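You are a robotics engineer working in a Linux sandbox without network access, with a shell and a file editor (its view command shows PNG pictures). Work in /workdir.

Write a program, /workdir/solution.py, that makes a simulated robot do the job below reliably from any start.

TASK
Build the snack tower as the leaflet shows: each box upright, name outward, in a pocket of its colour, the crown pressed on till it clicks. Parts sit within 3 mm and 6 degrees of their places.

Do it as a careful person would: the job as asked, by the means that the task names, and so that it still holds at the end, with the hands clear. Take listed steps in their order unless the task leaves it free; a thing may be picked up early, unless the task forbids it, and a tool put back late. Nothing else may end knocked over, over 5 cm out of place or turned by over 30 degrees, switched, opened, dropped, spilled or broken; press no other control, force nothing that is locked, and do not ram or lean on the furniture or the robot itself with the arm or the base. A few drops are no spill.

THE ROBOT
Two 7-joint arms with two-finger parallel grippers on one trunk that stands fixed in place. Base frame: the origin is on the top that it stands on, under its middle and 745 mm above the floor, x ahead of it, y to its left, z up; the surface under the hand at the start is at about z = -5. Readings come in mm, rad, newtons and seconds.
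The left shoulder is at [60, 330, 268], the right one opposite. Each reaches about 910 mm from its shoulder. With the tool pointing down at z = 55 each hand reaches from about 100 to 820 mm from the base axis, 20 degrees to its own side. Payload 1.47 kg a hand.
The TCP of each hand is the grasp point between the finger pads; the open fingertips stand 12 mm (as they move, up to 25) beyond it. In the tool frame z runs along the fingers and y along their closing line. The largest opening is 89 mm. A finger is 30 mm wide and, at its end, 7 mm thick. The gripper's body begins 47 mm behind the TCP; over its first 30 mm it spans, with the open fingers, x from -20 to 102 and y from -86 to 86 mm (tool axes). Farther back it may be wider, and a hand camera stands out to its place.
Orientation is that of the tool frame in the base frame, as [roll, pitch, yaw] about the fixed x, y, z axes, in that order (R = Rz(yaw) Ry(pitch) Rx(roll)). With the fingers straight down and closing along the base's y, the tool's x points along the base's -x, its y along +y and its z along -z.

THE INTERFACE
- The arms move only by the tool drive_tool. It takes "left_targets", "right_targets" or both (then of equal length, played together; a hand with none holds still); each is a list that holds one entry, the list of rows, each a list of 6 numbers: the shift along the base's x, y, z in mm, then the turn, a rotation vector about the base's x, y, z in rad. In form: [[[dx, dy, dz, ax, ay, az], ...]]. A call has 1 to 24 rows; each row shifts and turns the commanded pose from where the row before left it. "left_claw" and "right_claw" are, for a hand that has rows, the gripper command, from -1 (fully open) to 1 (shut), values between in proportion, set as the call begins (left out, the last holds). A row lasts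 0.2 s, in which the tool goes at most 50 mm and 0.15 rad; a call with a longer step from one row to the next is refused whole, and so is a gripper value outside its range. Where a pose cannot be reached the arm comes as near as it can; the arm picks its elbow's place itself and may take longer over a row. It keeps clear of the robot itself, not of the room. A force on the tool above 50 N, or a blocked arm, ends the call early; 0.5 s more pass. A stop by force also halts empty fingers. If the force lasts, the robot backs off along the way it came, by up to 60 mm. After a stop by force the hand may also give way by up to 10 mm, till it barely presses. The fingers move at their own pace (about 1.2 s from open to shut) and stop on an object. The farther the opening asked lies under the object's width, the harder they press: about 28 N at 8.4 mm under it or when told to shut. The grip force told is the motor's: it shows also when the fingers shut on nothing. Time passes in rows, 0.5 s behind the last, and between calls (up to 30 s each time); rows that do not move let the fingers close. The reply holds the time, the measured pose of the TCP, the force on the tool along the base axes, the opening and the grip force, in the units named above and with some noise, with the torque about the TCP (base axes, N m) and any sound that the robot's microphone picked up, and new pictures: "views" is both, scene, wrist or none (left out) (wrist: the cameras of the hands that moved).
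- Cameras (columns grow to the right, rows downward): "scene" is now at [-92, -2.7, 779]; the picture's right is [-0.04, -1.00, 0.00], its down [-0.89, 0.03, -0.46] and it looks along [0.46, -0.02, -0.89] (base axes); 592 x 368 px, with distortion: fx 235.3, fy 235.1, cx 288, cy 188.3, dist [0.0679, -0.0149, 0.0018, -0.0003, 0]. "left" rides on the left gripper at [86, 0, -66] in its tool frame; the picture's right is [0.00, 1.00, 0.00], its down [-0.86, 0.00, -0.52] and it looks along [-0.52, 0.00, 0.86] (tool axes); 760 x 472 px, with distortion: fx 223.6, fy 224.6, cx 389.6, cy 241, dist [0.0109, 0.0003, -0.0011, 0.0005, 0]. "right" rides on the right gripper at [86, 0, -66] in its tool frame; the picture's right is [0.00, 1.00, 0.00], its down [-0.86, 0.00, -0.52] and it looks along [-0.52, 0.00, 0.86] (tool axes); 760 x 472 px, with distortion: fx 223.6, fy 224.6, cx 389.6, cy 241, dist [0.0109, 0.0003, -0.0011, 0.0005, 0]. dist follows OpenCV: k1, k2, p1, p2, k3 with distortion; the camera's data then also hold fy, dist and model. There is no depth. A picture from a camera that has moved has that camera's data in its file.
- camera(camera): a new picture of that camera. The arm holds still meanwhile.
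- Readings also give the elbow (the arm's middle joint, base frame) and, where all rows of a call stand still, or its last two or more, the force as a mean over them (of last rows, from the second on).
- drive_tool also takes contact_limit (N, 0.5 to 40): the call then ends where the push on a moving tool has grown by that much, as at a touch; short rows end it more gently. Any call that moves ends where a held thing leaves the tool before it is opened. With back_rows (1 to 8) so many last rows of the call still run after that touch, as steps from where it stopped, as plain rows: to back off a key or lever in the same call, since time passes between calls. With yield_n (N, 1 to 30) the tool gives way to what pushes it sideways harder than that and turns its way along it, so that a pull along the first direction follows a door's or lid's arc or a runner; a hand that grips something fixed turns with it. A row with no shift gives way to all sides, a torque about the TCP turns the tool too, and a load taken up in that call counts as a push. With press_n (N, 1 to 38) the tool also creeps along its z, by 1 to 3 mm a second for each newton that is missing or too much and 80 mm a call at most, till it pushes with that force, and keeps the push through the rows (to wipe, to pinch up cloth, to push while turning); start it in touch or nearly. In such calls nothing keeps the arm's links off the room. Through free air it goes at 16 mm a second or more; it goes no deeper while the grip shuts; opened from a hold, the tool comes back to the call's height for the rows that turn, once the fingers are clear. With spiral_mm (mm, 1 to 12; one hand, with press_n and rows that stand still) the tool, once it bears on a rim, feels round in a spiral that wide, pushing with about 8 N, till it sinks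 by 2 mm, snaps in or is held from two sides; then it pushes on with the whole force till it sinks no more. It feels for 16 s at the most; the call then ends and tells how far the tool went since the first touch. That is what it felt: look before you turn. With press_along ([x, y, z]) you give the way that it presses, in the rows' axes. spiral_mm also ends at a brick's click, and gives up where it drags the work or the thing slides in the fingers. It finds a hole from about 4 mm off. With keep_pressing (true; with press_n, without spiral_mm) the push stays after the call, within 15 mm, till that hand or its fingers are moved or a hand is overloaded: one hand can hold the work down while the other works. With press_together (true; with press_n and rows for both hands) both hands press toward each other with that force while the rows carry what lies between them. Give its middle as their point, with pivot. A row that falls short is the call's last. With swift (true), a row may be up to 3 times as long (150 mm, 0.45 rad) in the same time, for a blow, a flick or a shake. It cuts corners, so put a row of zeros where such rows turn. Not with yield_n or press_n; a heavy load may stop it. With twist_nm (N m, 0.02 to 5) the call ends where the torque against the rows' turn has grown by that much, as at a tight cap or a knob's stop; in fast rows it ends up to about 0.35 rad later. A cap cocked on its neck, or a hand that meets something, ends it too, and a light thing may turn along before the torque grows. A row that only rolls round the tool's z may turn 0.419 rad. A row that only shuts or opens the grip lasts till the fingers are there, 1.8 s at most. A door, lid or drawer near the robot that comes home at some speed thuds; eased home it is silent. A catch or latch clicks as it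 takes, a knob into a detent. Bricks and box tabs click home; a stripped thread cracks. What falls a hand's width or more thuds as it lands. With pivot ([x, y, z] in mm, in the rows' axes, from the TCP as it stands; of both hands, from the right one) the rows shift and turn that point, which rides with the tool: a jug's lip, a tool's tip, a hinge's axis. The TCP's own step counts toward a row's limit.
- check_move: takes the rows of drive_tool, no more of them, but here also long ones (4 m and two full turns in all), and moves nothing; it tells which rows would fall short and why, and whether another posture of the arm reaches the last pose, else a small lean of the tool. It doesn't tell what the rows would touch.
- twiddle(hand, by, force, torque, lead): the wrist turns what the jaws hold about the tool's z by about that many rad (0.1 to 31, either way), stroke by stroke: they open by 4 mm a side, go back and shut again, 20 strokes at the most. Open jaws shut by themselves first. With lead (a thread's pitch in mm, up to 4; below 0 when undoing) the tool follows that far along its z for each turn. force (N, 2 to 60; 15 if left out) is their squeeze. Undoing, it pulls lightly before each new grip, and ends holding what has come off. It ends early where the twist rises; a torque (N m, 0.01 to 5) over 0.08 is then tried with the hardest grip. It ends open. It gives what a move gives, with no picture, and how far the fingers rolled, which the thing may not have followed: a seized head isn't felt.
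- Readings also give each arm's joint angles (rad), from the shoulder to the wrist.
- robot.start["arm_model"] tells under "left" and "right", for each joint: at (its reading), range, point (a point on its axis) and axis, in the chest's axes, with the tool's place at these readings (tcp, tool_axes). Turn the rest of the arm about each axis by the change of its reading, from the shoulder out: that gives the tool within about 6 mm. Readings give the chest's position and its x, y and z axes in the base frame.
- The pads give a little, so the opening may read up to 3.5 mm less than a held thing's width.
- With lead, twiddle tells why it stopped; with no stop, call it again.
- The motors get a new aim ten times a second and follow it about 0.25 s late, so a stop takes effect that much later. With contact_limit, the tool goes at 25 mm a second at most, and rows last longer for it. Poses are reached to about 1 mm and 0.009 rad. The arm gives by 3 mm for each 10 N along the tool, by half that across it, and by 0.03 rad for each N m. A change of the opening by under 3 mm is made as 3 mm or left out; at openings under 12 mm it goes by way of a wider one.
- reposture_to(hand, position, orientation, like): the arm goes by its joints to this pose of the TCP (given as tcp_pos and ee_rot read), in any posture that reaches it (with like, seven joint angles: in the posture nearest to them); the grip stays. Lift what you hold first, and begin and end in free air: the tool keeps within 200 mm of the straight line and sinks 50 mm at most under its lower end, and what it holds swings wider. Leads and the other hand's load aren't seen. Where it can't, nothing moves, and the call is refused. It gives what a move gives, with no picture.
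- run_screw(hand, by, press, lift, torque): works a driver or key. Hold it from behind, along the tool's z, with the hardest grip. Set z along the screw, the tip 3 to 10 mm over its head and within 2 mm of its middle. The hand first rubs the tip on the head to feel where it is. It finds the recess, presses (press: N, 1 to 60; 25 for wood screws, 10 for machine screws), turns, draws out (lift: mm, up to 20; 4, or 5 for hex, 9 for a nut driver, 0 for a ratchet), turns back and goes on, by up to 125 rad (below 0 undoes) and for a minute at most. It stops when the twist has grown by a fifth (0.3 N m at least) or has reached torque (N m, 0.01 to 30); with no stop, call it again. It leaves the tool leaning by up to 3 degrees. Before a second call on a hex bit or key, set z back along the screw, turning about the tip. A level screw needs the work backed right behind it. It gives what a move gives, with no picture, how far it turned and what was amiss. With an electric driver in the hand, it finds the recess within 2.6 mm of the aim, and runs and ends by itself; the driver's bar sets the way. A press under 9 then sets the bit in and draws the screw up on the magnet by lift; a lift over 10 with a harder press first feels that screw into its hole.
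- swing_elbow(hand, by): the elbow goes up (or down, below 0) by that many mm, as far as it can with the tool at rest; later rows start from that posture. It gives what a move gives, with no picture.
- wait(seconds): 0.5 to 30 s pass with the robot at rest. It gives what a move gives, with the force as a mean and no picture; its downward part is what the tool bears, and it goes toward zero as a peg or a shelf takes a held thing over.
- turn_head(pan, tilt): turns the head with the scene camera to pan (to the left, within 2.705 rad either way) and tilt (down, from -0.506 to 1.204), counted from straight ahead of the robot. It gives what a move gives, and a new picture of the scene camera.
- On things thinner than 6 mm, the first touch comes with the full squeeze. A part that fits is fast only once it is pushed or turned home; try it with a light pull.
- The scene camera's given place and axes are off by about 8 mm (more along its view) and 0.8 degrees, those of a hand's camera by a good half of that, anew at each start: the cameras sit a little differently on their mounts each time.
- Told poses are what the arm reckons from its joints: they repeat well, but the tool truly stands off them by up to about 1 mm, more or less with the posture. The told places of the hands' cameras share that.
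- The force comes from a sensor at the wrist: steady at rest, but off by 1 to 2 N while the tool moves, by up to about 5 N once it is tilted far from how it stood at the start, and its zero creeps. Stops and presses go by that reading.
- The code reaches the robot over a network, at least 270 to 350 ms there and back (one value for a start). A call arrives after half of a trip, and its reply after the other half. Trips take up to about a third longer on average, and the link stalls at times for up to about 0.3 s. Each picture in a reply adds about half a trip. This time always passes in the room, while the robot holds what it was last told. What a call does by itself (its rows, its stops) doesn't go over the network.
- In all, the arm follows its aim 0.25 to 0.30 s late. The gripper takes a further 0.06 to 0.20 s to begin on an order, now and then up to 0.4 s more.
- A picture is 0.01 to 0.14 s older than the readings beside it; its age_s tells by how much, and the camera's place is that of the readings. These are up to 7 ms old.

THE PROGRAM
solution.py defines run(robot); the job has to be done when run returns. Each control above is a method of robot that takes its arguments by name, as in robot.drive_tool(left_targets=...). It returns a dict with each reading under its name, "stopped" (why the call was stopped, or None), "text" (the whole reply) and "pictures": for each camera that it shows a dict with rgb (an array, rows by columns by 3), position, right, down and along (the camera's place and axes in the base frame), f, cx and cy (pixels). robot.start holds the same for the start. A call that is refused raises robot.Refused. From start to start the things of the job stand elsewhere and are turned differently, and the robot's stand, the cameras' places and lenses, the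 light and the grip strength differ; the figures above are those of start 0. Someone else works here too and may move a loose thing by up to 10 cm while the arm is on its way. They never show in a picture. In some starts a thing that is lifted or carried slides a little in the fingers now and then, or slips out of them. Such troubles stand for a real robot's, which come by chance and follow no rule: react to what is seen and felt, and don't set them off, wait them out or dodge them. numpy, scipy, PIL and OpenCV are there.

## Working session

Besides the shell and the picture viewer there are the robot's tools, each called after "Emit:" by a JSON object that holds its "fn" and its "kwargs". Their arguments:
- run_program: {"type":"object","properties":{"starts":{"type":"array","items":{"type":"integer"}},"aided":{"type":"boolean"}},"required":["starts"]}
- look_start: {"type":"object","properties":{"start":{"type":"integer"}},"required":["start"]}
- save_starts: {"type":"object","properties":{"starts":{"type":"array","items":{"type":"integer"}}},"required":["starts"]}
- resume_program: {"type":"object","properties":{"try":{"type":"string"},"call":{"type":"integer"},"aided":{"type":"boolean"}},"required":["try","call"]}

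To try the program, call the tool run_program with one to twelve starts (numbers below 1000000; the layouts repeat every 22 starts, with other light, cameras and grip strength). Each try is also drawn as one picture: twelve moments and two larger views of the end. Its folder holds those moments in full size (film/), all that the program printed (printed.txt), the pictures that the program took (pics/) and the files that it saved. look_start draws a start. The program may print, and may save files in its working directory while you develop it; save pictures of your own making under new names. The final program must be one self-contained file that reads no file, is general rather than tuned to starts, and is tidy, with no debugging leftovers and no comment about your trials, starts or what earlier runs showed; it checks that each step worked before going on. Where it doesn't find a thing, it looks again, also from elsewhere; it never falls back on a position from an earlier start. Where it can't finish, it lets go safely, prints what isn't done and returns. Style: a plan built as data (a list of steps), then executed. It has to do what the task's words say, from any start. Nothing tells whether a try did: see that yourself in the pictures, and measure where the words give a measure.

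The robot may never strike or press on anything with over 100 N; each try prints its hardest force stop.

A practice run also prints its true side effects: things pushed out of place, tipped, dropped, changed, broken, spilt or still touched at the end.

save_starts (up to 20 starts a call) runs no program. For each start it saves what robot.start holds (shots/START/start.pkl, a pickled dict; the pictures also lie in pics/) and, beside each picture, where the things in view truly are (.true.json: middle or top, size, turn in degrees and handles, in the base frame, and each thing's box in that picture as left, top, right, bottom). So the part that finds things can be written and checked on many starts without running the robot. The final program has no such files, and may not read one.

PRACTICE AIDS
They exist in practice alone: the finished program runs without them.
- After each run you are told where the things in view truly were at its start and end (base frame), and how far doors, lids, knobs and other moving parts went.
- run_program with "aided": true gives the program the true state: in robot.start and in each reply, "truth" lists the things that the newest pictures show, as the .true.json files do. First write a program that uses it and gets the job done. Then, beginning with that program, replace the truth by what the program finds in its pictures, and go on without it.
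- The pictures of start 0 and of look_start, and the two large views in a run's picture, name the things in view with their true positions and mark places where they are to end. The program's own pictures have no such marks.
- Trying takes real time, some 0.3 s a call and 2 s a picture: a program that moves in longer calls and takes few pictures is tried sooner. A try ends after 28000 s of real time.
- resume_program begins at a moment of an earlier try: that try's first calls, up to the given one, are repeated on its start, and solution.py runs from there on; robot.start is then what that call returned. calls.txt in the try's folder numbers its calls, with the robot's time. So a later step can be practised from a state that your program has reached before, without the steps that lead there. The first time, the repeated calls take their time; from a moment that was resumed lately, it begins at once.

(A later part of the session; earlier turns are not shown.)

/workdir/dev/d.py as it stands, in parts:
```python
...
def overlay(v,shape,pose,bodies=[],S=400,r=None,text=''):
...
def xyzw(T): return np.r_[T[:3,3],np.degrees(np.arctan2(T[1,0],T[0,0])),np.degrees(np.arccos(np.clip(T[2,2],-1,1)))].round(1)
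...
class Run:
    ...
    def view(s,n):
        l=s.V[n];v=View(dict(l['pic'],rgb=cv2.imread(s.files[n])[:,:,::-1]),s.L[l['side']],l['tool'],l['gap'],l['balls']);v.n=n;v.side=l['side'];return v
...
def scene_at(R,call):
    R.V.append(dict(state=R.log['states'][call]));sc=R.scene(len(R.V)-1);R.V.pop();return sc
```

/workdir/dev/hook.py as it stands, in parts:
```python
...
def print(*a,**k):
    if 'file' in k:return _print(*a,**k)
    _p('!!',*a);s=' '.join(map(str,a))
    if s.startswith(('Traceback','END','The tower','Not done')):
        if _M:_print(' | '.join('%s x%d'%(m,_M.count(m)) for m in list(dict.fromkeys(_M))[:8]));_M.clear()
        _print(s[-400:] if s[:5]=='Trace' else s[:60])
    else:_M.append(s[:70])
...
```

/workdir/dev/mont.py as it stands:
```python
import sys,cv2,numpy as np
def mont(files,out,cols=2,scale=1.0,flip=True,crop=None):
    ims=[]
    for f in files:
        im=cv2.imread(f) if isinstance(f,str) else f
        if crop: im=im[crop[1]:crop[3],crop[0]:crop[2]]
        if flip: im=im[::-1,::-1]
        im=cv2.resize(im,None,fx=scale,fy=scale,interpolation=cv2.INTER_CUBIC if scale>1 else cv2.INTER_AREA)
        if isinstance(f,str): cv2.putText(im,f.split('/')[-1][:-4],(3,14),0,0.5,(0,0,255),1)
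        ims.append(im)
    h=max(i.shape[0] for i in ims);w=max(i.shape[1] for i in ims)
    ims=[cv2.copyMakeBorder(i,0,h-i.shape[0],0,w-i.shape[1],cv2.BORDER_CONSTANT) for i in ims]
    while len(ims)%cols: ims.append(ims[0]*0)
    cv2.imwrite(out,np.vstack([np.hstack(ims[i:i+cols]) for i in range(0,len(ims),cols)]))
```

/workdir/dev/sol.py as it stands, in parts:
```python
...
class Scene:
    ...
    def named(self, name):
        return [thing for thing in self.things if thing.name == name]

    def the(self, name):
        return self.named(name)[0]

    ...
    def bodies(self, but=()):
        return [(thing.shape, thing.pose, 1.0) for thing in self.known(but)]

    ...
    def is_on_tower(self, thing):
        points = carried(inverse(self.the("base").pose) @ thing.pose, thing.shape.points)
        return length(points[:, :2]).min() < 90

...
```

```bash
cd /workdir && cat src/40_kinds.py src/37_colour.py && cat dev/d.py && ls runs 2>/dev/null | tail -15; ls
```

```text
# ---------------------------------------------------------------- the parts and how to hold them

# slack: the further opening that a grip needs.  A rough grip turns or dents the part, so it
# serves to move it on the table but not to seat it.  dip: how far the fingertips feel on for
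# the table before they close.
Grip = namedtuple("Grip", "tool width cost slack is_rough dip", defaults=(0, False, 0))
ALL_ROUND = range(0, 180, 15)


def grips_at(centre, headings, width, cost=0.0, depth=11, most=180):
    """Grips whose fingertips reach so deep past a point of a part, tilted up to so many degrees.

    At heading 0 the fingers close along the part's y.
    """
    tilts = [tilt for tilt in range(-165, 181, 15) if abs(tilt) <= most]
    return [Grip(frame(centre, turn(2, heading) @ turn(1, tilt) @ turn(2, flip) @ DOWN)
                 @ frame((depth - tip_reach(width)) * Z), width, cost)
            for heading, tilt, flip in lattice(headings, tilts, (0, 180)) * DEG]


def box_grips(height):
    grips = []
    for level, extra in ((height - 15, 0), (height / 2, 3), (20, 5)):
        for aside in (0, -1, 1, -1.7, 1.7):
            grips += grips_at((12 * aside, 0, level), [0], 18, extra + 3 * abs(aside))
            grips += grips_at((0, 5 * aside, level), [90], 42, extra + 1 + abs(aside))
    return grips + [grip._replace(slack=0.5 * abs(skew), is_rough=True)
                    for end, skew in product((-15, 15), (-45, -33, -20, 20, 33, 45))
                    for grip in grips_at((end, 0, height - 15), [skew], 18, 4 + 0.3 * abs(skew))]


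def bow_grips(radius, bow, is_rough=False):
    """By the bow of a hoop, best with the camera over the ring."""
    grips = (grips_at((0, -radius - 14, bow), [90], 2 * bow, 0, 0.27 * bow, 0)
             + grips_at((0, -radius - 14, 1.15 * bow), [90], 2 * bow, 3, 6, 45))
    return [grip._replace(cost=grip.cost + 6 * (grip.tool[1, 0] < 0), is_rough=is_rough)
            for grip in grips]


def band_grips(radius, depth, cost):
    return [grip for heading in range(45, 316, 30) for grip in grips_at(
        turn(2, heading * DEG) @ (0, 1.3 - radius, BAND - 3), [heading], 4, cost, depth - 3, 30)]


def rough_grips(radius, height, slants, width, slack):
    """All round a part, with the line between the fingers slanted towards its axis."""
    return [Grip(spin(heading) @ frame((0, -radius, height), turn(0, slant)) @ grip.tool, width, 8, slack, True)
            for heading, slant in lattice(range(0, 360, 30), slants) * DEG
            for grip in grips_at((0, 0, 0), [0], width, depth=5)]


def stick_grips():
    """By a corner of the fingertips, which can pinch the stick of a topper that lies flat."""
    return [Grip(frame(33 * Z, turn(0, side * tilt * DEG) @ turn(2, heading * DEG) @ DOWN)
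                 @ frame((corner, 0, 1 - tip_reach(4))), 4, 10, dip=2)
            for side, tilt, heading, corner
            in product((-1, 1), (35, 42, 60, 90, 120), (-90, 90), (-12.2, 12.2))]


class Kind:
    """A kind of part.

    usual: how well its colours and its edges match in a good sighting.
    squeeze: by how much the fingers are told to close past its width.
    handles: grips that can be had while it is in its seat.
    sinks: how far the hand lowers it from where it could first touch.
    slides: how far it then slides down by itself, where the fingers cannot follow.
    swivel: by how many degrees it may turn about the fingers; 0 if they square it up.
    blur: the shift in the hand (mm, degrees) that cannot be told from the dent of the grip.
    play: by how much its pose may be off when it is looked at again.
    rests: the ways (axis, degrees) in which it can stand or lie on the table.
    twins: the turns that leave its outline, but not its colours, as they are.
    plain_radius: within this radius, its colours are the same for all twins.
    vague_turns: turns about its axis that only its edges tell apart.
    vague_headings: such turns about the vertical, when it lies.
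    """

    def __init__(self, name, shape, usual, grips=(), handles=(), squeeze=9, sinks=17, slides=0,
                 swivel=1.5, count=1, blur=(0, 0), play=loose(2, 4, 1.2), rests=((0, 0),),
                 twins=(np.eye(4),), plain_radius=0, vague_turns=(0,), vague_headings=(0,)):
        self.name, self.shape, self.count, self.grips, self.blur = name, shape, count, grips, blur
        (self.usual_quality, self.usual_support), self.handles, self.slides = usual, handles, slides
        self.squeeze, self.sinks, self.swivel, self.play = squeeze, sinks, swivel, play
        self.vague_turns, self.vague_headings = spin(np.radians(vague_turns)), spin(np.radians(vague_headings))
        self.twins = np.array(twins)
        self.telling_patches = shape.patches[length(shape.patches[:, :2]) >= plain_radius]
        self.plain_part = Shape()
        self.plain_part.rounds = [solid for solid in shape.rounds if solid[0] < plain_radius]
        self.rests = [shape.resting(turn(axis, degrees * DEG)) for axis, degrees in rests]


def box_kind(name, colour, height, quality):
    return Kind(name, box_shape(colour, height), (quality, 0.75), box_grips(height), squeeze=5,
                swivel=0, count=4, rests=[(0, 0), (0, 90), (0, -90), (1, 90), (1, -90), (0, 180)],
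                blur=(1.6, 1.5), twins=spin([0, np.pi]), vague_turns=(0, -30, -15, 15, 30))


def hoop_kind(name, radius, bow, grips, **traits):
    return Kind(name, hoop_shape(radius, bow), (0.75, 0.8), grips, bow_grips(radius, bow),
                play=loose(2, 0, 1.2), twins=spin(np.arange(360) * DEG),
                plain_radius=radius + 1, **traits)


SIGN_GRIPS = grips_at((0, -0.6, 69), [0], 5, most=90)
KINDS = {kind.name: kind for kind in (
    Kind("base", base_shape(), (0.5, 0.85), grips_at((0, 0, 26), (0, 90), 14, 0, 6, 30),
         twins=spin([0, np.pi / 4])),
    Kind("tier", tier_shape(), (0.4, 0.82), 
         grips_at((0, 0, 54), ALL_ROUND, 24) + rough_grips(50, 9, [90], 18, 4),
         rests=[(0, 0), (0, 132)], vague_turns=range(0, 90, 15)),
    hoop_kind("large hoop", 84.2, 26, bow_grips(84.2, 26) + band_grips(84.2, 11, 8), sinks=60),
    hoop_kind("small hoop", 55.7, 20, bow_grips(55.7, 20, is_rough=True) + band_grips(55.7, 7, 0),
              squeeze=6, sinks=8, slides=40),
    Kind("drum", drum_shape(), (0.85, 0.78), 
         grips_at((0, 0, 60), ALL_ROUND, 56) + rough_grips(0, 22, [0], 56, 0),
         rests=[(0, 0), (0, 90)], vague_turns=range(0, 90, 15), vague_headings=(0, 180)),
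    box_kind("yellow box", YELLOW, 75, 0.8), box_kind("green box", GREEN, 75, 0.7),
    box_kind("purple box", LILAC, 62, 0.7),
    Kind("crown", crown_shape(), (0.9, 0.8), 
         grips_at((0, 0, 18), ALL_ROUND, 38) + rough_grips(0, 15, (0, 30, 60, 90), 30, 12), sinks=11,
         rests=[(0, 0), (0, 90), (0, 180)], vague_headings=range(0, 360, 20)),
    Kind("holder", holder_shape(), (0.8, 0.8)),
    Kind("topper", topper_shape(), (0.8, 0.7), SIGN_GRIPS + stick_grips(), SIGN_GRIPS,
         play=loose(1, 4, 0.5, 1.5), rests=[(0, 90), (0, -90)], twins=spin([0, np.pi])))}

def agreement_table():
    """How well each colour seen (column) bears out each colour expected (row)."""
    table = np.full((ANY + 1, ANY + 1), -0.4)
    white = [PALE, GLARE]
    table[:, white] = -0.8
    np.fill_diagonal(table, 1)
    table[[PALE, LABEL]], table[[BARE, ANY]], table[:, UNSEEN] = -0.6, 0, 0
    for expected, seen, value in (
            (PALE, white, 0.1), (LABEL, white, 0.3), (LABEL, [WOOD, PINK, OTHER], 0.2), (GOLD, YELLOW, 1), (GOLD, [WOOD, GLARE], 0.1),
            (GOLD, PALE, -0.3), (BARE, WOOD, -2), (LILAC, VIOLET, 0.5), (LILAC, GLARE, -0.4),
            (VIOLET, LILAC, 0.3), (PINK, [MAGENTA, GLARE], 0), (MAGENTA, PINK, 0.5),
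            (WOOD, PINK, 0.1), (STRAW, [WOOD, YELLOW], 1), (STRAW, white, -0.2)):
        table[expected, seen] = value
    return table


AGREEMENT = agreement_table()
Match = namedtuple("Match", "gain quality weight")


def colour_match(pictures, patches, poses, agreement=AGREEMENT, bodies=None):
    """How well labelled views (view, labels) bear out the patches at each of the poses.

    If bodies are given, the patches that they hide are left out.
    """
    points, areas = carried(poses, patches[:, :3]), rotated(poses, patches[:, 3:6])
    colours = patches[:, 6].astype(int)
    gain, most = np.zeros((2,) + poses.shape[:-2])
    for view, labels in pictures:
        rays = view.eye[:3, 3] - points
        ranges = length(rays)
        pixels = (areas * rays).sum(-1).clip(0) / ranges * view.focal.prod() / ranges.clip(220) ** 2
        if bodies is not None:
            pixels[pixels > 0] *= view.shows((points + unit(areas))[pixels > 0], bodies)
        seen = view.read(labels, points)
        gain += (pixels * agreement[colours, seen]).sum(-1)
        most += (pixels * agreement.max(1)[colours] * (seen != UNSEEN)).sum(-1)
    return Match(gain, gain / (most + 20), most)


def thinned(patches, count):
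    """So many of the patches, standing for them all."""
    patches = CHANCE.permutation(patches[patches[:, 6] != ANY])
    patches[:, 3:6] *= max(1, len(patches) / count)
    return patches[:count]


def fit_colours(pictures, shape, pose, freedom, scales=(1, 0.5, 0.25, 0.1)):
    """The pose near the given one whose colours explain most of the pictures."""
    for scale in scales:
        steps = scale * CHANCE.normal(size=(120, len(freedom)))
        steps[0] = 0
        poses = nudged(pose, steps @ freedom)
        patches = thinned(shape.patches, round(120 / scale ** 0.6))
        pose = poses[colour_match(pictures, patches, poses).gain.argmax()]
    return pose


def colour_guesses(pictures, shape, rest, spots, count):
    """Likely poses of a shape that rests in a given way at one of the spots, turned anyhow."""
    patches = thinned(shape.patches[~np.isin(shape.patches[:, 6], (PALE, LABEL))], 400)
    turned = spin(CHANCE.uniform(0, 2 * np.pi, len(patches))) @ rest
    patches = np.c_[carried(turned, patches[:, None, :3])[:, 0],
                    rotated(turned, patches[:, None, 3:6])[:, 0], patches[:, 6]]
    patches = patches[patches[:, 5] > -0.1]
    lenient = np.where(AGREEMENT < -1, AGREEMENT, AGREEMENT.clip(0))
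    for share, kept in ((16, max(300, len(spots) // 12)), (120, None)):
        match = colour_match(pictures, patches[:share], frame(spots), lenient)
        spots = spots[np.argsort(-match.gain / (match.weight + 0.1 * match.weight.max() + 1e-9))[:kept]]
    guesses = []
    while len(spots) and len(guesses) < count:
        poses = frame(spots[0], turn(2, np.arange(0, 360, 7.5) * DEG)) @ rest
        for scales in ((1, 0.5), (0.5, 0.2)):
            pose = poses[colour_match(pictures, thinned(shape.patches, 400), poses).gain.argmax()]
            pose = fit_colours(pictures, shape, pose, loose(8, 12), scales)
            poses[:, :3, 3] = pose[:3, 3]
        guesses.append(pose)
        spots = spots[length(spots - spots[0]) > 32]
    return guesses


def tumbled_guesses(pictures, shape, spots, count):
    """Likely poses of a shape that has come to rest anyhow, on or over one of the spots."""
    patches = shape.patches[~np.isin(shape.patches[:, 6], (PALE, LABEL, BARE, ANY))]
    cells = (spots + np.arange(3, 180, 6)[:, None, None] * Z).reshape(-1, 3).repeat(3, 0)
    cells += CHANCE.uniform(-1, 1, cells.shape) * (6, 6, 3)
    seen, middle, poses = [view.read(labels, cells) for view, labels in pictures], shape.points.mean(0), []
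    for colour in set(patches[:, 6].astype(int)):
        votes = AGREEMENT[colour, seen].sum(0)
        likely = cells[votes > max(0.6 * votes.max(), 1.4)]
        if len(likely):
            poses.extend(frame(CHANCE.choice(likely, 6000), Rotation.random(6000, CHANCE).as_matrix())
                         @ frame(-CHANCE.choice(patches[patches[:, 6] == colour, :3], 6000)))
    if not poses:
        return []
    poses = np.array(poses)
    flips = frame(middle, np.array([turn(axis, np.pi) for axis in range(3)])) @ frame(-middle)
    for kept, scales in ((10 * count, (1, 0.7, 0.5)), (2 * count, (0.5, 0.3, 0.2, 0.1)), (count, ())):
        gains = colour_match(pictures, thinned(shape.patches, 3000 // kept), poses).gain
        poses = np.array([fit_colours(pictures, shape, pose, free_about(rotated(pose, middle), 6, 14), scales)
                          for pose in poses[np.argsort(-gains)[:kept]]])
        poses = np.concatenate([poses, *(poses @ flip for flip in flips)])
    return poses

import pickle,time,sys
from sol import *
from mont import mont
np.set_printoptions(suppress=True,precision=2,linewidth=170)
def toolof(r,s): return frame(r[s+'_tcp_pos'],Rotation.from_euler('xyz',r[s+'_ee_rot']).as_matrix())
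def views_of(log,lenses):
    V=[]
    for l in log:
        s=l.get('side','left')
        if s+'_tcp_pos' in l.get('reply',{}): t,g=toolof(l['reply'],s),l['reply'][s+'_finger_gap']
        elif 'pos' in l: t,g=frame(l['pos'],Rotation.from_euler('xyz',l['rot']).as_matrix()),l.get('gap',89)
        else: t,g=frame(l['pic']['position'],np.array([l['pic'][k] for k in ('right','down','along')]).T)@inverse(frame((86.7,.2,-65.8),np.array([[0,1,0],[-.857,0,-.515],[-.515,0,.857]]).T)),89
        balls=TRUNK_BALLS
        if s+'_tcp_pos' in l.get('reply',{}):
            for a in SIDES:
                T,b=arm_at(a,np.array(l['reply'][a+'_joint angles']));balls=np.r_[balls,b[:8]] if a==s else np.r_[balls,b,carried_balls(T,hand_balls(89)[-14:])]
        v=View(l['pic'],lenses[s],t,g,balls);v.side=s;V.append(v)
    return V
def truepose(t):
    T=frame([*t['centre'][:2],t['foot_top_z'][0]],turn(2,t['yaw']*DEG))
    return T@frame((0,6.2,0)) if 'hoop' in t['name'] else T
def overlay(v,shape,pose,bodies=[],S=400,r=None,text=''):
    e=EdgeSearch(v,shape,pose,2,bodies)
    uv=v.project(carried(pose,shape.edges[:,:3]))[0].clip(0,v.size);ctr=(uv.max(0)+uv.min(0))/2;r=r or (uv.max(0)-uv.min(0)).max()/2+10;k=S/(2*r)
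    M=np.array([[-k,0,S/2+k*ctr[0]],[0,-k,S/2+k*ctr[1]]])
    im=cv2.warpAffine(v.rgb[:,:,::-1].copy(),M,(S,S),flags=cv2.INTER_CUBIC)
    if e.count:
        pl,w=e.nearest(np.zeros(e.count),.8)
        for q,ww in zip(e.pixels@M[:,:2].T+M[:,2],w): cv2.circle(im,(int(round(q[0])),int(round(q[1]))),1,(255,255,0) if ww>.4 else (0,0,255),-1)
    cv2.putText(im,text,(3,14),0,.5,(0,0,255),1)
    return im
def xyzw(T): return np.r_[T[:3,3],np.degrees(np.arctan2(T[1,0],T[0,0])),np.degrees(np.arccos(np.clip(T[2,2],-1,1)))].round(1)
def lens0():
    L={'left':Lens(),'right':Lens()};c=pickle.load(open('c0.pkl','rb'))[2];L['left'].shift(np.r_[c[:3],c[3:]/100]);return L
def ortho(v,o,ex,ey,w,h,k,step=10):
    U,W=np.meshgrid((np.arange(int(w*k))-w*k/2)/k,(h*k-np.arange(int(h*k)))/k)
    P=np.array(o)+U[...,None]*np.array(ex)+W[...,None]*np.array(ey)
    im=cv2.remap(v.rgb[:,:,::-1].copy(),v.project(P)[0].astype(np.float32),None,cv2.INTER_CUBIC);ov=im.copy()
    if step:
        for z in range(0,int(h),step): cv2.line(ov,(0,int((h-z)*k)),(im.shape[1],int((h-z)*k)),(255,255,0),1)
        for x in range(-int(w/2)//step*step,int(w/2)+1,step): cv2.line(ov,(int((x+w/2)*k),0),(int((x+w/2)*k),im.shape[0]),(255,255,0) if x else (0,0,255),1)
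    return cv2.addWeighted(im,.65,ov,.35,0)
PAL=np.array([(0,0,0),(200,200,200),(255,128,0),(0,255,255),(0,160,0),(255,150,180),(160,0,120),(150,150,255),(120,0,255),(0,100,180),(255,255,255)],np.uint8)
def load(n):
    log=pickle.load(open(f'surv/{n}.pkl','rb'));L={'left':Lens(),'right':Lens()};V=views_of(log,L);E,P,names=pickle.load(open('cal.pkl','rb'))[n]
    for s in L:L[s].shift(E[s]);L[s].balance([v for v in V if v.side==s])
    return log,L,V,P,names
NM={'tower base':'base','tower drum':'drum','upper tier':'tier','wafer snack box':'yellow box','cracker snack box':'green box','coconut snack box':'purple box','large ribbon hoop':'large hoop','small ribbon hoop':'small hoop'}
def mapof(sc,k=.42,text=''):
    im=np.full((int(1100*k),int(1800*k),3),255,np.uint8);px=lambda P:np.c_[(1000-P[:,1])*k,(900-P[:,0])*k].astype(int)
    C=sc.clutter.data;C=C[np.argsort(C[:,2])];col=cv2.applyColorMap((C[:,2]/450*255).clip(0,255).astype(np.uint8)[:,None],cv2.COLORMAP_JET)[:,0]
    for p,c in zip(px(C),col):cv2.circle(im,tuple(map(int,p)),1,tuple(map(int,c)),-1)
    for p in px(TRUNK.data[::5]):cv2.circle(im,tuple(map(int,p)),0,(0,0,0),-1)
    for t in sc.known():
        for p,c in zip(px(carried(t.pose,t.shape.patches[:,:3])),t.shape.patches[:,6].astype(int)):
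            if c<10:cv2.circle(im,tuple(map(int,p)),0,tuple(int(x*.85) for x in PAL[c]),-1)
    cv2.putText(im,text,(5,25),0,.8,(0,0,0),2);im[-1]=0;im[:,-1]=0
    return im

def scene_of(n):
    sc=Scene();sc.table,P,C=pickle.load(open(f'surv/things{n}.pkl','rb'));sc.clutter=cKDTree(C)
    for t,p in zip(sc.things,P):sc.move(t,p)
    [sc.fence_in(t) for t in sc.known()];sc.map_table();return sc
import glob
class Run:
    def __init__(s,name):
        s.dir=glob.glob(f'/workdir/runs/{name}')[0];s.log=pickle.load(open(s.dir+'/log.pkl','rb'));s.V=s.log['views']
        s.files=sorted([f for f in glob.glob(s.dir+'/pics/*.png') if not f.split('/')[-1].startswith('000')],key=lambda f:int(f.split('/')[-1].split('_')[0]))
        s.L={a:Lens() for a in SIDES}
        for a in SIDES:e=s.log['end']['arms'][a];s.L[a].shift(e['error']);s.L[a].white=e['white']
    def view(s,n):
        l=s.V[n];v=View(dict(l['pic'],rgb=cv2.imread(s.files[n])[:,:,::-1]),s.L[l['side']],l['tool'],l['gap'],l['balls']);v.n=n;v.side=l['side'];return v
    def scene(s,n):
        st=s.log['end'] if n is None else s.V[n]['state'];sc=Scene();sc.table=st['table'];sc.clutter=cKDTree(s.log['clutter']);sc.table_spots=s.log['spots']
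        for t,d in zip(sc.things,st['things']):
            for k,x in d.items():
                if k=='parent':t.parent=None if x is None else sc.things[x]
                elif k=='seat':t.seat=x and Seat(PLAN[x[0]],x[1])
                elif k not in('kind','shape'):setattr(t,k,x)
        for t,d in zip(sc.things,s.log['states'][sorted(s.log['states'])[1]]['things']):
            if d['pose'] is not None:u=copy(t);u.pose=d['pose'];sc.fence_in(u)
        return sc
    def show(s,n,k=0,S=380,**kw):
        sc=s.scene(n);i,a,b=s.V[n]['tracked'][k];t=sc.things[i]
        return overlay(s.view(n),t.shape,b,sc.bodies([t]),S,text=f'{n} {t.name}',**kw)
def scene_at(R,call):
    R.V.append(dict(state=R.log['states'][call]));sc=R.scene(len(R.V)-1);R.V.pop();return sc
028_start41
028_start42
028_start51
029_start44
029_start45
029_start46
029_start47
029_start48
029_start49
029_start50
029_start52
029_start53
029_start55
029_start57
029_start58
build.sh
dev
pics
runs
shots
solution.py
src
start0
```

```bash
cd /workdir && cat dev/hook.py | head -90; cat dev/drop.py; for s in 57 55; do echo == $s; cut -c1-200 runs/029_start$s/printed.txt | head -30; done
```

```text
# ---- dev hooks
import pickle as _pk, time as _tm, traceback as _tb, sys as _sys
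np.set_printoptions(suppress=True, precision=1, linewidth=170)
_LOG=[];_B=[];_F=[]
def _p(*a):
    if not _F:_F.append(open('trace.txt','w'))
    print(*a,file=_F[0],flush=True)
_print=print
_M=[]
def print(*a,**k):
    if 'file' in k:return _print(*a,**k)
    _p('!!',*a);s=' '.join(map(str,a))
    if s.startswith(('Traceback','END','The tower','Not done')):
        if _M:_print(' | '.join('%s x%d'%(m,_M.count(m)) for m in list(dict.fromkeys(_M))[:8]));_M.clear()
        _print(s[-400:] if s[:5]=='Trace' else s[:60])
    else:_M.append(s[:70])
def _tw(a,b,axes=np.eye(4)):
    t=twist_between(a,b);R=axes[:3,:3];return np.r_[t[:3]@R,t[3:]@R/DEG].round(1)
def _state():
    b=_B[0];sc=b.scene;ix=lambda t:None if t is None else sc.things.index(t)
    return dict(table=sc.table,things=[dict(vars(t),kind=None,shape=None,parent=ix(t.parent),seat=t.seat and (PLAN.index(t.seat.step),t.seat.turned)) for t in sc.things],
      arms={s:dict(error=a.lens.error,white=a.lens.white,load=ix(a.load),held=a.held,way_out=a.way_out) for s,a in b.rig.arms.items()},call=_N[0],done=len(b.done))
_N=[0]
def _wrap(cls,name,after=None,before=None):
    f=getattr(cls,name)
    def g(*a,**k):
        c=before(*a,**k) if before else None
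        try:r=f(*a,**k)
        except OutOfReach as e:
            if name=='call':_N[0]-=1;_p('   REFUSED',_N[0],str(e)[-50:],k.get('hand'),np.round(k.get('position',0)),np.round(k.get('like',0),2).tolist(),'from',a[0].arms[k.get('hand','left')].joints.round(2).tolist())
            raise
        if after:after(r,c,*a,**k)
        return r
    setattr(cls,name,g)
def _call(r,c,s,control,**k):
    if r.get('stopped') and 'changed by as much' not in r['stopped'] or r.get('heard'):_p('   call',_N[0],control,r.get('stopped'),r.get('heard'))
    if 'spiral_mm' in k:_p('   SPIRAL',_N[0],[l for l in r['text'].split('\n') if not l.startswith(('left_','right_','chest','head','time','left j','right j'))][:3])
    if control=='reposture_to' and abs(s.arms[k['hand']].joints-k['like']).max()>.25:_p('   POSTURE',_N[0],np.round(k['like'],2).tolist(),s.arms[k['hand']].joints.round(2).tolist())
def _count(*a,**k):_N[0]+=1
_wrap(Rig,'call',_call,_count)
def _look(v,c,a):
    pic=a.rig.reply['pictures'][a.side]
    _LOG.append(dict(side=a.side,pic={k:x for k,x in pic.items() if k!='rgb'},tool=v.tool,gap=a.gap,balls=v.balls,state=_state(),truth=a.rig.reply.get('truth'),by=_sys._getframe(2).f_code.co_name));v.n=len(_LOG)-1
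_wrap(Arm,'look',_look)
def _track(r,c,s,t,views,*a,**k):
    f=max(_J,key=lambda f:f.merit) if r and np.allclose(_J[-1].pose,t.pose) else _J[0];_LOG[views[-1].n].setdefault('tracked',[]).append((s.things.index(t),c,f.pose))
    if len(views)<8 or not r:_p('   track',t.name,[v.n for v in views],'OK' if r else 'LOST','m%.2f q%.2f s%.2f w%d n%d'%(f.merit,f.quality,f.support,f.weight,f.count),_tw(c,t.pose if r else f.pose,views[-1].tool),*(['off',_tw(s.seat_pose(t.seat),t.pose,s.seat_pose(t.seat))] if t.seat else []))
_wrap(Scene,'track',_track,lambda s,t,*a,**k:(_J.clear(),t.pose)[1])
_J=[]
_wrap(Scene,'judge',lambda r,*a,**k:_J.append(r))
def _carry(s,m,*a):
    if m:
        ln=lambda s:round(np.degrees(np.arccos(-s.tool[2,2].clip(-1,1))))
        _p('MOVE call %d t%d %s %s %s c%.0f w%d g%d lean %d/%d'%(_N[0],s.rig.reply['time'],m.source.thing.name,m.side,m.goal.seat.turned if m.goal.seat else 'RELAY',m.cost,m.grip.width,m.grip.cost,ln(m.pick),ln(m.place)),m.source.pose[:3,3],m.goal.pose[:3,3]);_ST[_N[0]]=_state()
_ST={}
_wrap(Builder,'carry',None,_carry);_wrap(Builder,'slide',None,_carry)
_wrap(Builder,'take',lambda r,c,s,a,m:_p('   held gap %.1f F %.1f'%(a.gap,a.reading('grasp_force')),_tw(inverse(m.grip.tool),a.held)))
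_wrap(Arm,'feel',lambda r,c,a,p,*x,**k:_p('   feel',x,r,_tw(p,a.tool),a.reading('ft_force')))
_wrap(Builder,'__init__',lambda r,c,s,*a:_B.insert(0,s))
_do=Builder.do
def _do2(b,step):
    R=globals().get('RESUME')
    if R:
        L=_pk.loads(R[0]);st=L['states'][R[1]]
        if not b.done:
            sc=b.scene;sc.table=st['table'];sc.clutter=cKDTree(L['clutter']);sc.table_spots=np.c_[L['spots'][:,:2].astype(float),np.full(len(L['spots']),sc.table)];_N[0]=R[1]
            for t,d in zip(sc.things,st['things']):
                for k,x in d.items():
                    if k=='parent':t.parent=None if x is None else sc.things[x]
                    elif k=='seat':t.seat=x and Seat(PLAN[x[0]],x[1])
                    elif k not in('kind','shape'):setattr(t,k,x)
            [sc.fence_in(t) for t in sc.known()]
            for s,a in b.rig.arms.items():a.lens.shift(st['arms'][s]['error']);a.lens.white=st['arms'][s]['white']
        if len(b.done)<st['done']:b.done.append(step);return True
    _p('STEP call %d t%d'%(_N[0],b.rig.reply['time']),step.action,step.part);_ST[_N[0]]=_state()
    return _do(b,step)
Builder.do=_do2
_run=run
def run(robot):
    t0=_tm.time()
    try:_run(robot)
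    except Exception:print(_tb.format_exc())
    finally:
        sc=_B[0].scene
        _pk.dump(dict(views=_LOG,states=_ST,end=_state(),clutter=sc.clutter.data,spots=sc.table_spots),open('log.pkl','wb'))
        print('END real %d cpu %d sim %d calls %d pics %d'%(_tm.time()-t0,_tm.process_time(),_B[0].rig.reply['time'],_N[0],len(_LOG)))

# ---- dev: emulated slips
_DR=dict(seen=[],at=None,rng=None)
def _release(arm,way):
    _p('   DROP call',_N[0],arm.load.name,(arm.tool@arm.held)[:3,3],way)
    arm.drive([np.r_[way,0,0,0]]*2,**{arm.side+'_claw':float(np.clip(1-(arm.gap+22)/44.5,-1,1))})
_put0,_go0=Builder.put,Arm.go
def _put(self,arm,site,station):
    if _DR['rng'] is None:_DR['rng']=np.random.default_rng(int(abs(sum(self.rig.robot.start['left_tcp_pos'])*10)+abs(self.rig.robot.start['right_tcp_pos'][0]*1000))+SEED)
    t,rng=arm.load,_DR['rng']
    if t not in _DR['seen']:
        _DR['seen'].append(t)
        if rng.random()<DROPS.get(t.name,0):
            if rng.random()<LIFT:
                arm.withdraw();_release(arm,5*Z)
            else:
                self.park(arm.other);_DR['at']=rng.uniform(.08,.6)
    _put0(self,arm,site,station)
def _go(self,joints):
    f=_DR['at']
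    if f is None or not self.load:return _go0(self,joints)
    _DR['at']=None;q=self.joints;_go0(self,q+f*(joints-q))
    _release(self,20*unit(arm_at(self.side,q+(f+.05)*(joints-q))[0][:3,3]-arm_at(self.side,q+f*(joints-q))[0][:3,3]))
Builder.put,Arm.go=_put,_go
def _found(r,c,s,t,views,spots):
    _p('   SEARCH',t.name,[v.n for v in views],None if t.pose is None else (t.pose[:3,3],'up',t.pose[2,:3].round(2).tolist(),t.seat and t.seat.turned,t.faced))
_wrap(Scene,'search',_found)
== 57
fit yellow box: the yellow box slipped out of the hand x2 | fit yellow box: the yellow box does not come to sit right x8
Not done: fit yellow box, fit green box, inspect base, fit l
END real 2817 cpu 336 sim 3009 calls 1593 pics 457
== 55
fit yellow box: the yellow box slipped out of the hand x1 | fit purple box: the purple box slipped out of the hand x1 | fit purple box: the purple box stands otherwise than it did x9
Not done: fit purple box, inspect tier, fit small hoop, cent
END real 1223 cpu 143 sim 1087 calls 498 pics 124
```

```bash
cd /workdir && grep -n "DROP" runs/029_start57/trace.txt; awk '/DROP/{c++} c>=2' runs/029_start57/trace.txt | head -50 | cut -c1-190; echo ======55; awk '/DROP/{c++} c>=2' runs/029_start55/trace.txt | head -30 | cut -c1-190
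```

```text
41:   DROP call 107 yellow box [360.1 -35.4 127.8] [ -0.8 -20.    0.6]
======55
   DROP call 419 purple box [289.3 228.3 162.8] [  5.4 -18.4   5.8]
   call 420 drive_tool None thud
!! fit purple box: the purple box slipped out of the hand
   POSTURE 421 [-0.78, -0.01, 0.73, 1.27, 0.23, 1.99, 0.28] [-0.51, -0.01, 0.46, 1.27, 0.22, 1.99, 0.28]
   SEARCH purple box [107, 108, 109] (array([290.7, 143. ,   6.2]), 'up', [0.03, -0.97, 0.22], None, np.True_)
MOVE call 430 t957 purple box right RELAY c8 w42 g7 lean 3/3 [290.7 143.    6.2] [177.7 125.7   7.1]
   track purple box [110] OK m1.81 q1.20 s1.09 w2620 n86 [-1.   0.1  1.2 -0.   0.   0.3]
   track purple box [111] OK m1.90 q1.30 s1.12 w2417 n101 [ 1.   0.4 -1.2  0.  -0.  -0.1]
   feel (5,) False [ 0.4 -0.5 -0.1  0.2 -0.1 -0. ] [1.  0.8 1.2]
   held gap 41.6 F 11.6 [ 0.6  0.  -0.1  0.   0.   0. ]
   track purple box [112] OK m1.78 q1.27 s1.01 w2207 n53 [-0.6 -0.   0.6  0.  -0.9  0. ]
   feel (5,) False [-0.3 -0.6 -0.9 -0.  -0.2  0.3] [0.8 0.7 0.7]
   track purple box [113] OK m1.71 q1.29 s0.93 w2362 n53 [-0.9  0.   0.7 -0.  -1.1 -0. ]
   feel (2, 4) True [-0.4 -0.4  3.4 -0.  -0.2  0.3] [0.7 1.  1.1]
   track purple box [114] OK m1.46 q1.20 s0.74 w2426 n86 [ 1.7 -0.7  3.4  0.  -0.  -0.3]
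MOVE call 451 t1027 purple box right 270 c12 w42 g2 lean 32/45 [176.9 123.9   6.2] [321.   30.9  93.9]
   track purple box [115] OK m1.79 q1.35 s1.01 w2413 n87 [-5.4  0.8  0.6 -0.2  0.   0.3]
!! fit purple box: the purple box stands otherwise than it did
MOVE call 456 t1034 purple box right 270 c12 w42 g2 lean 32/45 [179.6 127.2   6.2] [321.   30.9  93.9]
   track purple box [116] OK m1.49 q1.32 s0.71 w1956 n101 [ 0.1  0.1  0.8 -0.2  0.  -0.4]
!! fit purple box: the purple box stands otherwise than it did
MOVE call 461 t1042 purple box right 270 c12 w42 g2 lean 32/45 [179.4 126.8   6.2] [321.   30.9  93.9]
   track purple box [117] OK m1.42 q1.30 s0.64 w1996 n101 [ 0.2  0.4  0.2 -0.   0.  -0.1]
!! fit purple box: the purple box stands otherwise than it did
MOVE call 466 t1047 purple box right 270 c12 w42 g2 lean 32/45 [179.7 126.5   6.2] [321.   30.9  93.9]
   track purple box [118] OK m1.50 q1.30 s0.72 w2184 n101 [ 0.  -0.3 -0.4  0.1 -0.   0.1]
!! fit purple box: the purple box stands otherwise than it did
MOVE call 471 t1052 purple box right 270 c12 w42 g2 lean 32/45 [179.7 126.9   6.2] [321.   30.9  93.9]
   track purple box [119] OK m1.91 q1.32 s1.13 w2141 n86 [-1.   0.8  1.  -0.5  0.   0.7]
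!! fit purple box: the purple box stands otherwise than it did
```

```bash
cd /workdir && echo ======50; tac runs/029_start50/trace.txt | awk '{print} /DROP/{exit}' | tac | head -26 | cut -c1-190;  echo ======53; tac runs/029_start53/trace.txt | awk '{print} /DROP/{exit}' | tac | head -30 | cut -c1-190
```

```text
======50
   DROP call 445 small hoop [ 596.8 -410.9  144. ] [-6.9 16.   9.8]
   call 446 drive_tool None thud
!! fit small hoop: the small hoop slipped out of the hand
   SEARCH small hoop [123, 124] (array([ 558.5, -370.2,   19.2]), 'up', [0.04, 0.0, -1.0], None, np.True_)
MOVE call 451 t971 small hoop right RELAY c0 w0 g0 lean 0/0 [ 558.5 -370.2   26.2] [ 512.6 -408.7   26.2]
   track small hoop [125] OK m1.29 q0.14 s1.21 w1696 n73 [ 0.9  1.6  3.3 -0.1 -0.1 -4. ]
!! fit small hoop: the small hoop stands otherwise than it did
MOVE call 456 t984 small hoop right RELAY c0 w0 g0 lean 0/0 [ 556.8 -369.5   26.4] [ 510.8 -408.    26.4]
   track small hoop [126] OK m1.29 q0.14 s1.21 w1776 n73 [-0.2 -0.   0.1  0.   0.1  2. ]
!! fit small hoop: the small hoop stands otherwise than it did
MOVE call 461 t989 small hoop right RELAY c0 w0 g0 lean 0/0 [ 557.  -369.3   26.3] [ 511.  -407.9   26.3]
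   track small hoop [127] OK m1.26 q0.09 s1.21 w1578 n73 [-0.  0.  0.  0.  0.  0.]
!! fit small hoop: the small hoop stands otherwise than it did
MOVE call 466 t994 small hoop right RELAY c0 w0 g0 lean 0/0 [ 557.  -369.3   26.3] [ 511.  -407.9   26.3]
   track small hoop [128] OK m1.27 q0.11 s1.21 w1644 n73 [0.  0.  0.1 0.  0.1 3. ]
!! fit small hoop: the small hoop stands otherwise than it did
MOVE call 471 t999 small hoop right RELAY c0 w0 g0 lean 0/0 [ 557.  -369.3   26.2] [ 511.  -407.9   26.2]
   track small hoop [129] OK m1.32 q0.17 s1.22 w1837 n73 [ 0.1 -0.2  0.  -0.  -0.  -1. ]
!! fit small hoop: the small hoop stands otherwise than it did
MOVE call 476 t1004 small hoop right RELAY c0 w0 g0 lean 0/0 [ 557.1 -369.5   26.2] [ 511.1 -408.1   26.2]
   track small hoop [130] OK m1.25 q0.07 s1.21 w1741 n73 [-0.  0.  0.  0.  0.  0.]
!! fit small hoop: the small hoop stands otherwise than it did
MOVE call 481 t1010 small hoop right RELAY c0 w0 g0 lean 0/0 [ 557.1 -369.5   26.2] [ 511.1 -408.1   26.2]
   track small hoop [131] OK m1.35 q0.22 s1.22 w1749 n73 [ 0. -0.  0.  0.  0.  0.]
!! fit small hoop: the small hoop stands otherwise than it did
MOVE call 486 t1015 small hoop right RELAY c0 w0 g0 lean 0/0 [ 557.1 -369.5   26.2] [ 511.1 -408.1   26.2]
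======53
   DROP call 572 crown [ 321.6 -413.6  199.1] [-1.7 15.5 12.6]
   call 573 drive_tool None thud, thud
!! fit crown: the crown slipped out of the hand
   SEARCH crown [154, 155, 156] (array([ 364.2, -448.7,   13.7]), 'up', [0.0, 1.0, 0.01], None, True)
MOVE call 580 t1338 crown right RELAY c4 w38 g0 lean 1/1 [ 364.2 -448.7   13.7] [ 444.2 -298.6   14.7]
   track crown [157] OK m1.24 q1.01 s0.64 w1077 n80 [-1.  -0.3  6.6  0.1  0.   2.7]
!! fit crown: the crown stands otherwise than it did
MOVE call 585 t1372 crown right RELAY c7 w38 g0 lean 1/1 [ 364.2 -447.5   13.7] [ 443.6 -298.2   14.7]
   track crown [158] OK m1.26 q1.03 s0.65 w1076 n81 [ 0.   0.2  0.7  0.  -0.   1. ]
!! fit crown: the crown stands otherwise than it did
MOVE call 590 t1399 crown right RELAY c7 w38 g0 lean 1/1 [ 364.  -447.5   13.7] [ 443.4 -298.1   14.7]
   track crown [159] OK m1.30 q1.00 s0.70 w1077 n81 [-0.3  0.   0.8  0.  -0.   0.3]
!! fit crown: the crown stands otherwise than it did
MOVE call 595 t1427 crown right RELAY c7 w38 g0 lean 15/15 [ 363.9 -447.2   13.7] [ 441.5 -296.5   14.9]
   track crown [160] OK m1.20 q1.08 s0.55 w1074 n81 [ 1.4  0.5  0.1  0.  -0.5  1.8]
!! fit crown: the crown stands otherwise than it did
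MOVE call 600 t1457 crown right RELAY c6 w38 g0 lean 1/1 [ 363.7 -448.6   13.7] [ 443.  -297.7   14.7]
   track crown [161] OK m1.25 q1.01 s0.64 w1077 n81 [-1.1 -0.4  0.8 -0.   0.  -1.1]
!! fit crown: the crown stands otherwise than it did
MOVE call 605 t1488 crown right RELAY c7 w38 g0 lean 15/15 [ 363.9 -447.5   13.7] [ 441.5 -296.5   14.9]
   track crown [162] OK m1.34 q1.07 s0.70 w1072 n81 [ 0.6  0.9  0.   0.1 -1.   3.8]
!! fit crown: the crown stands otherwise than it did
MOVE call 610 t1520 crown right RELAY c7 w38 g0 lean 15/15 [ 363.1 -448.3   13.7] [ 441.5 -296.5   14.9]
   track crown [163] OK m1.26 q1.08 s0.62 w1080 n81 [ 0.1 -0.  -0.2 -0.   0.4 -1.4]
!! fit crown: the crown stands otherwise than it did
MOVE call 615 t1550 crown right RELAY c7 w38 g0 lean 15/15 [ 363.2 -448.4   13.7] [ 441.5 -296.5   14.9]
   track crown [164] OK m1.32 q1.08 s0.67 w1081 n81 [ 0.1 -0.3 -0.4 -0.   0.1 -0.3]
!! fit crown: the crown stands otherwise than it did
MOVE call 619 t1580 crown right RELAY c7 w38 g0 lean 15/15 [ 363.6 -448.4   13.7] [ 441.5 -296.5   14.9]
   track crown [165] OK m1.27 q1.07 s0.63 w1078 n81 [-0.2  0.6  0.3  0.  -0.6  2.3]
```

```bash
cd /workdir && sed -n 38,100p runs/029_start57/trace.txt | cut -c1-170; cat src/10_math.py | sed -n 1,90p
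```

```text
   track yellow box [33] OK m1.88 q1.23 s1.14 w1140 n88 [ 0.6  0.3 -0.8 -0.  -0.  -0.3]
   feel (5,) False [ 0.2  0.  -0.1 -0.   0.1  0.1] [ 0.2 -0.3 -0.1]
   held gap 17.0 F 15.0 [-0.   0.  -0.5  0.   0.   0. ]
   DROP call 107 yellow box [360.1 -35.4 127.8] [ -0.8 -20.    0.6]
   call 108 drive_tool None thud
!! fit yellow box: the yellow box slipped out of the hand
   SEARCH yellow box [34, 35, 36] (array([266.6, -49.7,  44.8]), 'up', [-0.99, 0.08, -0.06], None, np.True_)
MOVE call 119 t298 yellow box left RELAY c0 w18 g0 lean 0/0 [210.2 -28.5  -8.3] [164.   50.   -7.2]
   track yellow box [37] OK m2.02 q1.22 s1.29 w951 n90 [-0.1  0.6 -0.   0.  -0.  -0.7]
   track yellow box [38] OK m2.00 q1.23 s1.26 w1198 n88 [ 0.7 -0.2 -0.7  0.  -0.   0.7]
   feel (5,) False [-0.1  0.1 -1.  -0.1  0.2 -0.4] [ 0.3 -0.7  0. ]
   held gap 16.3 F 14.5 [ 0.4  0.  -0.7  0.   0.   0. ]
   track yellow box [39] OK m2.07 q1.22 s1.33 w951 n24 [-1.4  0.   0.  -0.  -1.   0. ]
   feel (5,) False [-0.2 -0.2 -0.1 -0.1  0.  -0.3] [ 0.3  0.  -0.7]
   track yellow box [40] OK m2.06 q1.22 s1.33 w973 n24 [-1.4  0.   0.2 -0.  -1.  -0. ]
   feel (2, 4) True [-0.1 -0.1  3.8 -0.1  0.  -0.3] [ 0.4 -0.3  0.3]
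   track yellow box [41] OK m1.84 q1.23 s1.10 w1192 n90 [-1.7 -0.5  1.5 -0.   0.   0.8]
MOVE call 140 t348 yellow box left RELAY c0 w18 g0 lean 0/0 [165.7  49.5  -8.3] [164.   50.   -7.2]
   track yellow box [42] OK m1.85 q1.22 s1.11 w1128 n90 [-0.4  0.   1.  -0.   0.   0. ]
   track yellow box [43] OK m1.94 q1.23 s1.20 w1200 n93 [-1.7  0.1  0.9  0.   0.  -1.1]
   feel (5,) False [-0.3 -0.5 -0.1 -0.4  0.2 -0. ] [ 0.6 -0.3  0.3]
   held gap 16.3 F 12.6 [-0.3  0.  -0.2  0.   0.   0. ]
   track yellow box [44] OK m2.05 q1.23 s1.31 w1083 n24 [ 1.6 -0.  -1.6 -0.   0.2 -0. ]
   feel (5,) False [ 0.5 -0.8 -0.1  0.  -0.2  0.2] [ 0.5 -0.4 -0.3]
   track yellow box [45] OK m2.06 q1.22 s1.32 w781 n24 [ 0.4  0.  -0.5  0.  -0.1 -0. ]
   feel (2, 4) True [ 0.4 -1.1  2.3  0.   0.3  0.2] [ 0.3 -0.4  0.3]
   track yellow box [46] OK m1.85 q1.22 s1.12 w838 n94 [ 0.  -1.3  1.8  0.   0.  -0. ]
MOVE call 156 t378 yellow box left RELAY c0 w18 g0 lean 0/0 [164.   48.7  -8.3] [164.   50.   -7.2]
   track yellow box [47] OK m1.87 q1.23 s1.14 w1119 n90 [-0.6  0.   0.8  0.   0.  -0.1]
   track yellow box [48] OK m1.84 q1.23 s1.10 w1243 n88 [ 0.2  0.5 -0.   0.   0.  -0.5]
   feel (5,) False [ 0.6  0.5 -0.2  0.  -0.3 -0.4] [ 0.5 -0.2 -0.3]
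   held gap 16.3 F 13.1 [ 0.6  0.  -0.2  0.   0.   0. ]
   track yellow box [49] OK m2.05 q1.22 s1.31 w974 n24 [ 0.8 -0.  -1.3  0.  -0.3 -0. ]
   feel (5,) False [-0.2 -0.4 -0.9 -0.1  0.1 -0.2] [ 0.5  0.  -0.6]
   track yellow box [50] OK m2.03 q1.22 s1.29 w932 n24 [ 0.7 -0.  -1.7 -0.  -0.3 -0. ]
   feel (2, 4) True [-0.1  0.2  3.5 -0.   0.2  0.3] [ 0.5 -0.3  0.1]
   track yellow box [51] OK m1.84 q1.22 s1.10 w1103 n90 [ 0.3 -0.8  1.9  0.  -0.  -0. ]
MOVE call 175 t412 yellow box left RELAY c0 w18 g0 lean 0/0 [163.7  49.2  -8.3] [164.   50.   -7.2]
   track yellow box [52] OK m1.90 q1.23 s1.16 w1160 n90 [-0.7  0.1  0.8  0.  -0.  -0. ]
   track yellow box [53] OK m1.85 q1.23 s1.11 w1255 n93 [ 0.1  0.3  0.1  0.   0.  -0.7]
   feel (5,) False [ 0.5 -0.1 -0.5 -0.  -0.4 -0. ] [ 0.5 -0.2 -0.3]
   held gap 16.3 F 12.6 [ 0.4  0.  -0.4  0.   0.   0. ]
   track yellow box [54] OK m2.06 q1.22 s1.33 w960 n24 [ 0.6 -0.   3.5  0.  -1.  -0. ]
   feel (5,) False [ 0.3 -0.7 -0.1  0.1 -0.3 -0.1] [ 0.5 -0.2 -0.5]
   track yellow box [55] OK m2.05 q1.22 s1.32 w958 n24 [ 0.3 -0.   0.6  0.   1.   0. ]
   feel (2, 4) True [ 0.4 -1.3  3.5  0.2  0.2 -0.1] [ 0.7 -0.2  0.4]
   track yellow box [56] OK m1.82 q1.21 s1.10 w960 n90 [-0.7 -1.7  1.1 -0.  -0.   0.3]
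MOVE call 192 t443 yellow box left RELAY c0 w18 g0 lean 0/0 [164.7  48.3  -8.3] [164.   50.   -7.2]
   track yellow box [57] OK m1.88 q1.23 s1.14 w1054 n90 [-0.4 -0.1  1.3  0.  -0.  -0.2]
   track yellow box [58] OK m1.87 q1.23 s1.13 w1281 n88 [ 0.2  0.4  0.2 -0.   0.  -0.4]
   feel (5,) False [ 0.3 -1.  -0.3  0.2 -0.3 -0.4] [ 0.4 -0.1  0.1]
   held gap 16.3 F 12.7 [ 0.2  0.  -0.2  0.   0.   0. ]
   track yellow box [59] OK m2.06 q1.22 s1.33 w875 n24 [ 0.4  0.  -1.2  0.   0.4  0. ]
   feel (5,) False [ 0.2 -0.1 -1.2 -0.1  0.2 -0.3] [ 0.4 -0.2 -0.2]
   track yellow box [60] OK m2.04 q1.22 s1.31 w807 n24 [ 0.   0.  -1.2 -0.   0.4 -0. ]
   feel (2, 4) True [-0.1 -0.6  1.3 -0.2 -0.3  0.2] [ 0.4 -0.3  0.2]
   track yellow box [61] OK m1.84 q1.23 s1.11 w1064 n94 [ 0.2 -0.9  1.5 -0.  -0.  -0.2]
MOVE call 210 t475 yellow box left RELAY c0 w18 g0 lean 0/0 [163.8  49.1  -8.3] [164.   50.   -7.2]
   track yellow box [62] OK m1.87 q1.22 s1.14 w1018 n90 [-0.4 -0.   0.8  0.  -0.  -0. ]
   track yellow box [63] OK m1.88 q1.23 s1.14 w1278 n88 [-0.1  0.3  0.4 -0.   0.  -0.4]
   feel (5,) False [-0.1  0.2 -0.4 -0.2 -0.   0.1] [ 0.8 -0.2  0. ]
   held gap 16.3 F 12.9 [-0.1  0.  -0.4  0.   0.   0. ]
   track yellow box [64] OK m2.05 q1.23 s1.32 w985 n24 [ 0.4 -0.  -1.6 -0.  -0.6  0. ]

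# ---------------------------------------------------------------- geometry

X, Y, Z = np.eye(3)
DEG = np.pi / 180
CHANCE = np.random.default_rng(0)
inverse = np.linalg.inv


def length(vectors):
    return np.linalg.norm(vectors, axis=-1)


def unit(vectors):
    return vectors / np.maximum(length(vectors), 1e-9)[..., None]


def turn(axis, angle):
    """Rotation matrices about axis 0, 1 or 2."""
    angle = np.asarray(angle, float)
    i, j = (axis + 1) % 3, (axis + 2) % 3
    matrix = np.zeros(angle.shape + (3, 3))
    matrix[..., axis, axis] = 1
    matrix[..., i, i] = matrix[..., j, j] = np.cos(angle)
    matrix[..., j, i] = np.sin(angle)
    matrix[..., i, j] = -matrix[..., j, i]
    return matrix


def frame(shift=(0, 0, 0), rotation=np.eye(3)):
    shift = np.asarray(shift, float)
    pose = np.zeros(np.broadcast_shapes(shift.shape[:-1], rotation.shape[:-2]) + (4, 4))
    pose[..., :3, :3], pose[..., :3, 3], pose[..., 3, 3] = rotation, shift, 1
    return pose


def spin(angle):
    return frame(rotation=turn(2, angle))


def rotated(pose, vectors):
    return vectors @ np.swapaxes(pose[..., :3, :3], -1, -2)


def carried(pose, points):
    return rotated(pose, np.atleast_2d(points)) + pose[..., None, :3, 3]


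def nudged(pose, twist):
    """The pose shifted by twist[:3] and turned by twist[3:] about its origin, in outer axes."""
    twist = np.array(twist, float)
    rotation = Rotation.from_rotvec(twist[..., 3:]).as_matrix()
    return frame(pose[:3, 3] + twist[..., :3], rotation @ pose[:3, :3])


def twist_between(start, end):
    rotation = Rotation.from_matrix(end[:3, :3] @ start[:3, :3].T)
    return np.r_[end[:3, 3] - start[:3, 3], rotation.as_rotvec()]


def apart(first, second):
    """Distance and angle between two poses."""
    twist = twist_between(first, second)
    return length(twist[:3]), length(twist[3:])


def is_near(first, second, distance, degrees):
    return np.all(np.less(apart(first, second), (distance, degrees * DEG)))


def spread(span, pitch):
    """Evenly spaced fractions of a span, about one pitch apart."""
    count = max(1, round(span / pitch))
    return (np.arange(count) + 0.5) / count


def lattice(*axes):
    return np.stack(np.meshgrid(*axes, indexing="ij"), -1).reshape(-1, len(axes))



def gridded(points, pitch):
    return np.unique(np.round(points / pitch), axis=0) * pitch
```

```bash
cd /workdir/dev && export OMP_NUM_THREADS=1 && cat mont.py && cat > t70.py <<'E'
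from d import *
R=Run('029_start57');sc=scene_at(R,119)
t=[t for t in sc.named('yellow box') if sc.is_on_tower(t) and not t.seat][0]
print(xyzw(t.pose),xyzw(sc.the('base').pose),[ (x['name'],x['centre'],x.get('yaw')) for x in R.V[36]['truth'] if 'wafer' in x['name']])
ims=[overlay(R.view(n),t.shape,t.pose,sc.bodies([t]),400,90) for n in (34,35,36)]
cv2.imwrite('/tmp/a.png',np.hstack(ims))
E
python t70.py
```

```text
import sys,cv2,numpy as np
def mont(files,out,cols=2,scale=1.0,flip=True,crop=None):
    ims=[]
    for f in files:
        im=cv2.imread(f) if isinstance(f,str) else f
        if crop: im=im[crop[1]:crop[3],crop[0]:crop[2]]
        if flip: im=im[::-1,::-1]
        im=cv2.resize(im,None,fx=scale,fy=scale,interpolation=cv2.INTER_CUBIC if scale>1 else cv2.INTER_AREA)
        if isinstance(f,str): cv2.putText(im,f.split('/')[-1][:-4],(3,14),0,0.5,(0,0,255),1)
        ims.append(im)
    h=max(i.shape[0] for i in ims);w=max(i.shape[1] for i in ims)
    ims=[cv2.copyMakeBorder(i,0,h-i.shape[0],0,w-i.shape[1],cv2.BORDER_CONSTANT) for i in ims]
    while len(ims)%cols: ims.append(ims[0]*0)
    cv2.imwrite(out,np.vstack([np.hstack(ims[i:i+cols]) for i in range(0,len(ims),cols)]))
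[266.6 -49.7  44.8 131.   93.4] [342.9 -82.9  -7.7 -91.8   0. ] [('wafer snack box', [534.0, -88.0, 29.0], -72.0), ('wafer snack box', [210.0, -28.0, 29.0], 65.0), ('wafer snack box', [275.0, -81.0, 43.0], -92.0), ('wafer snack box', [303.0, -46.0, 43.0], -47.0)]
```

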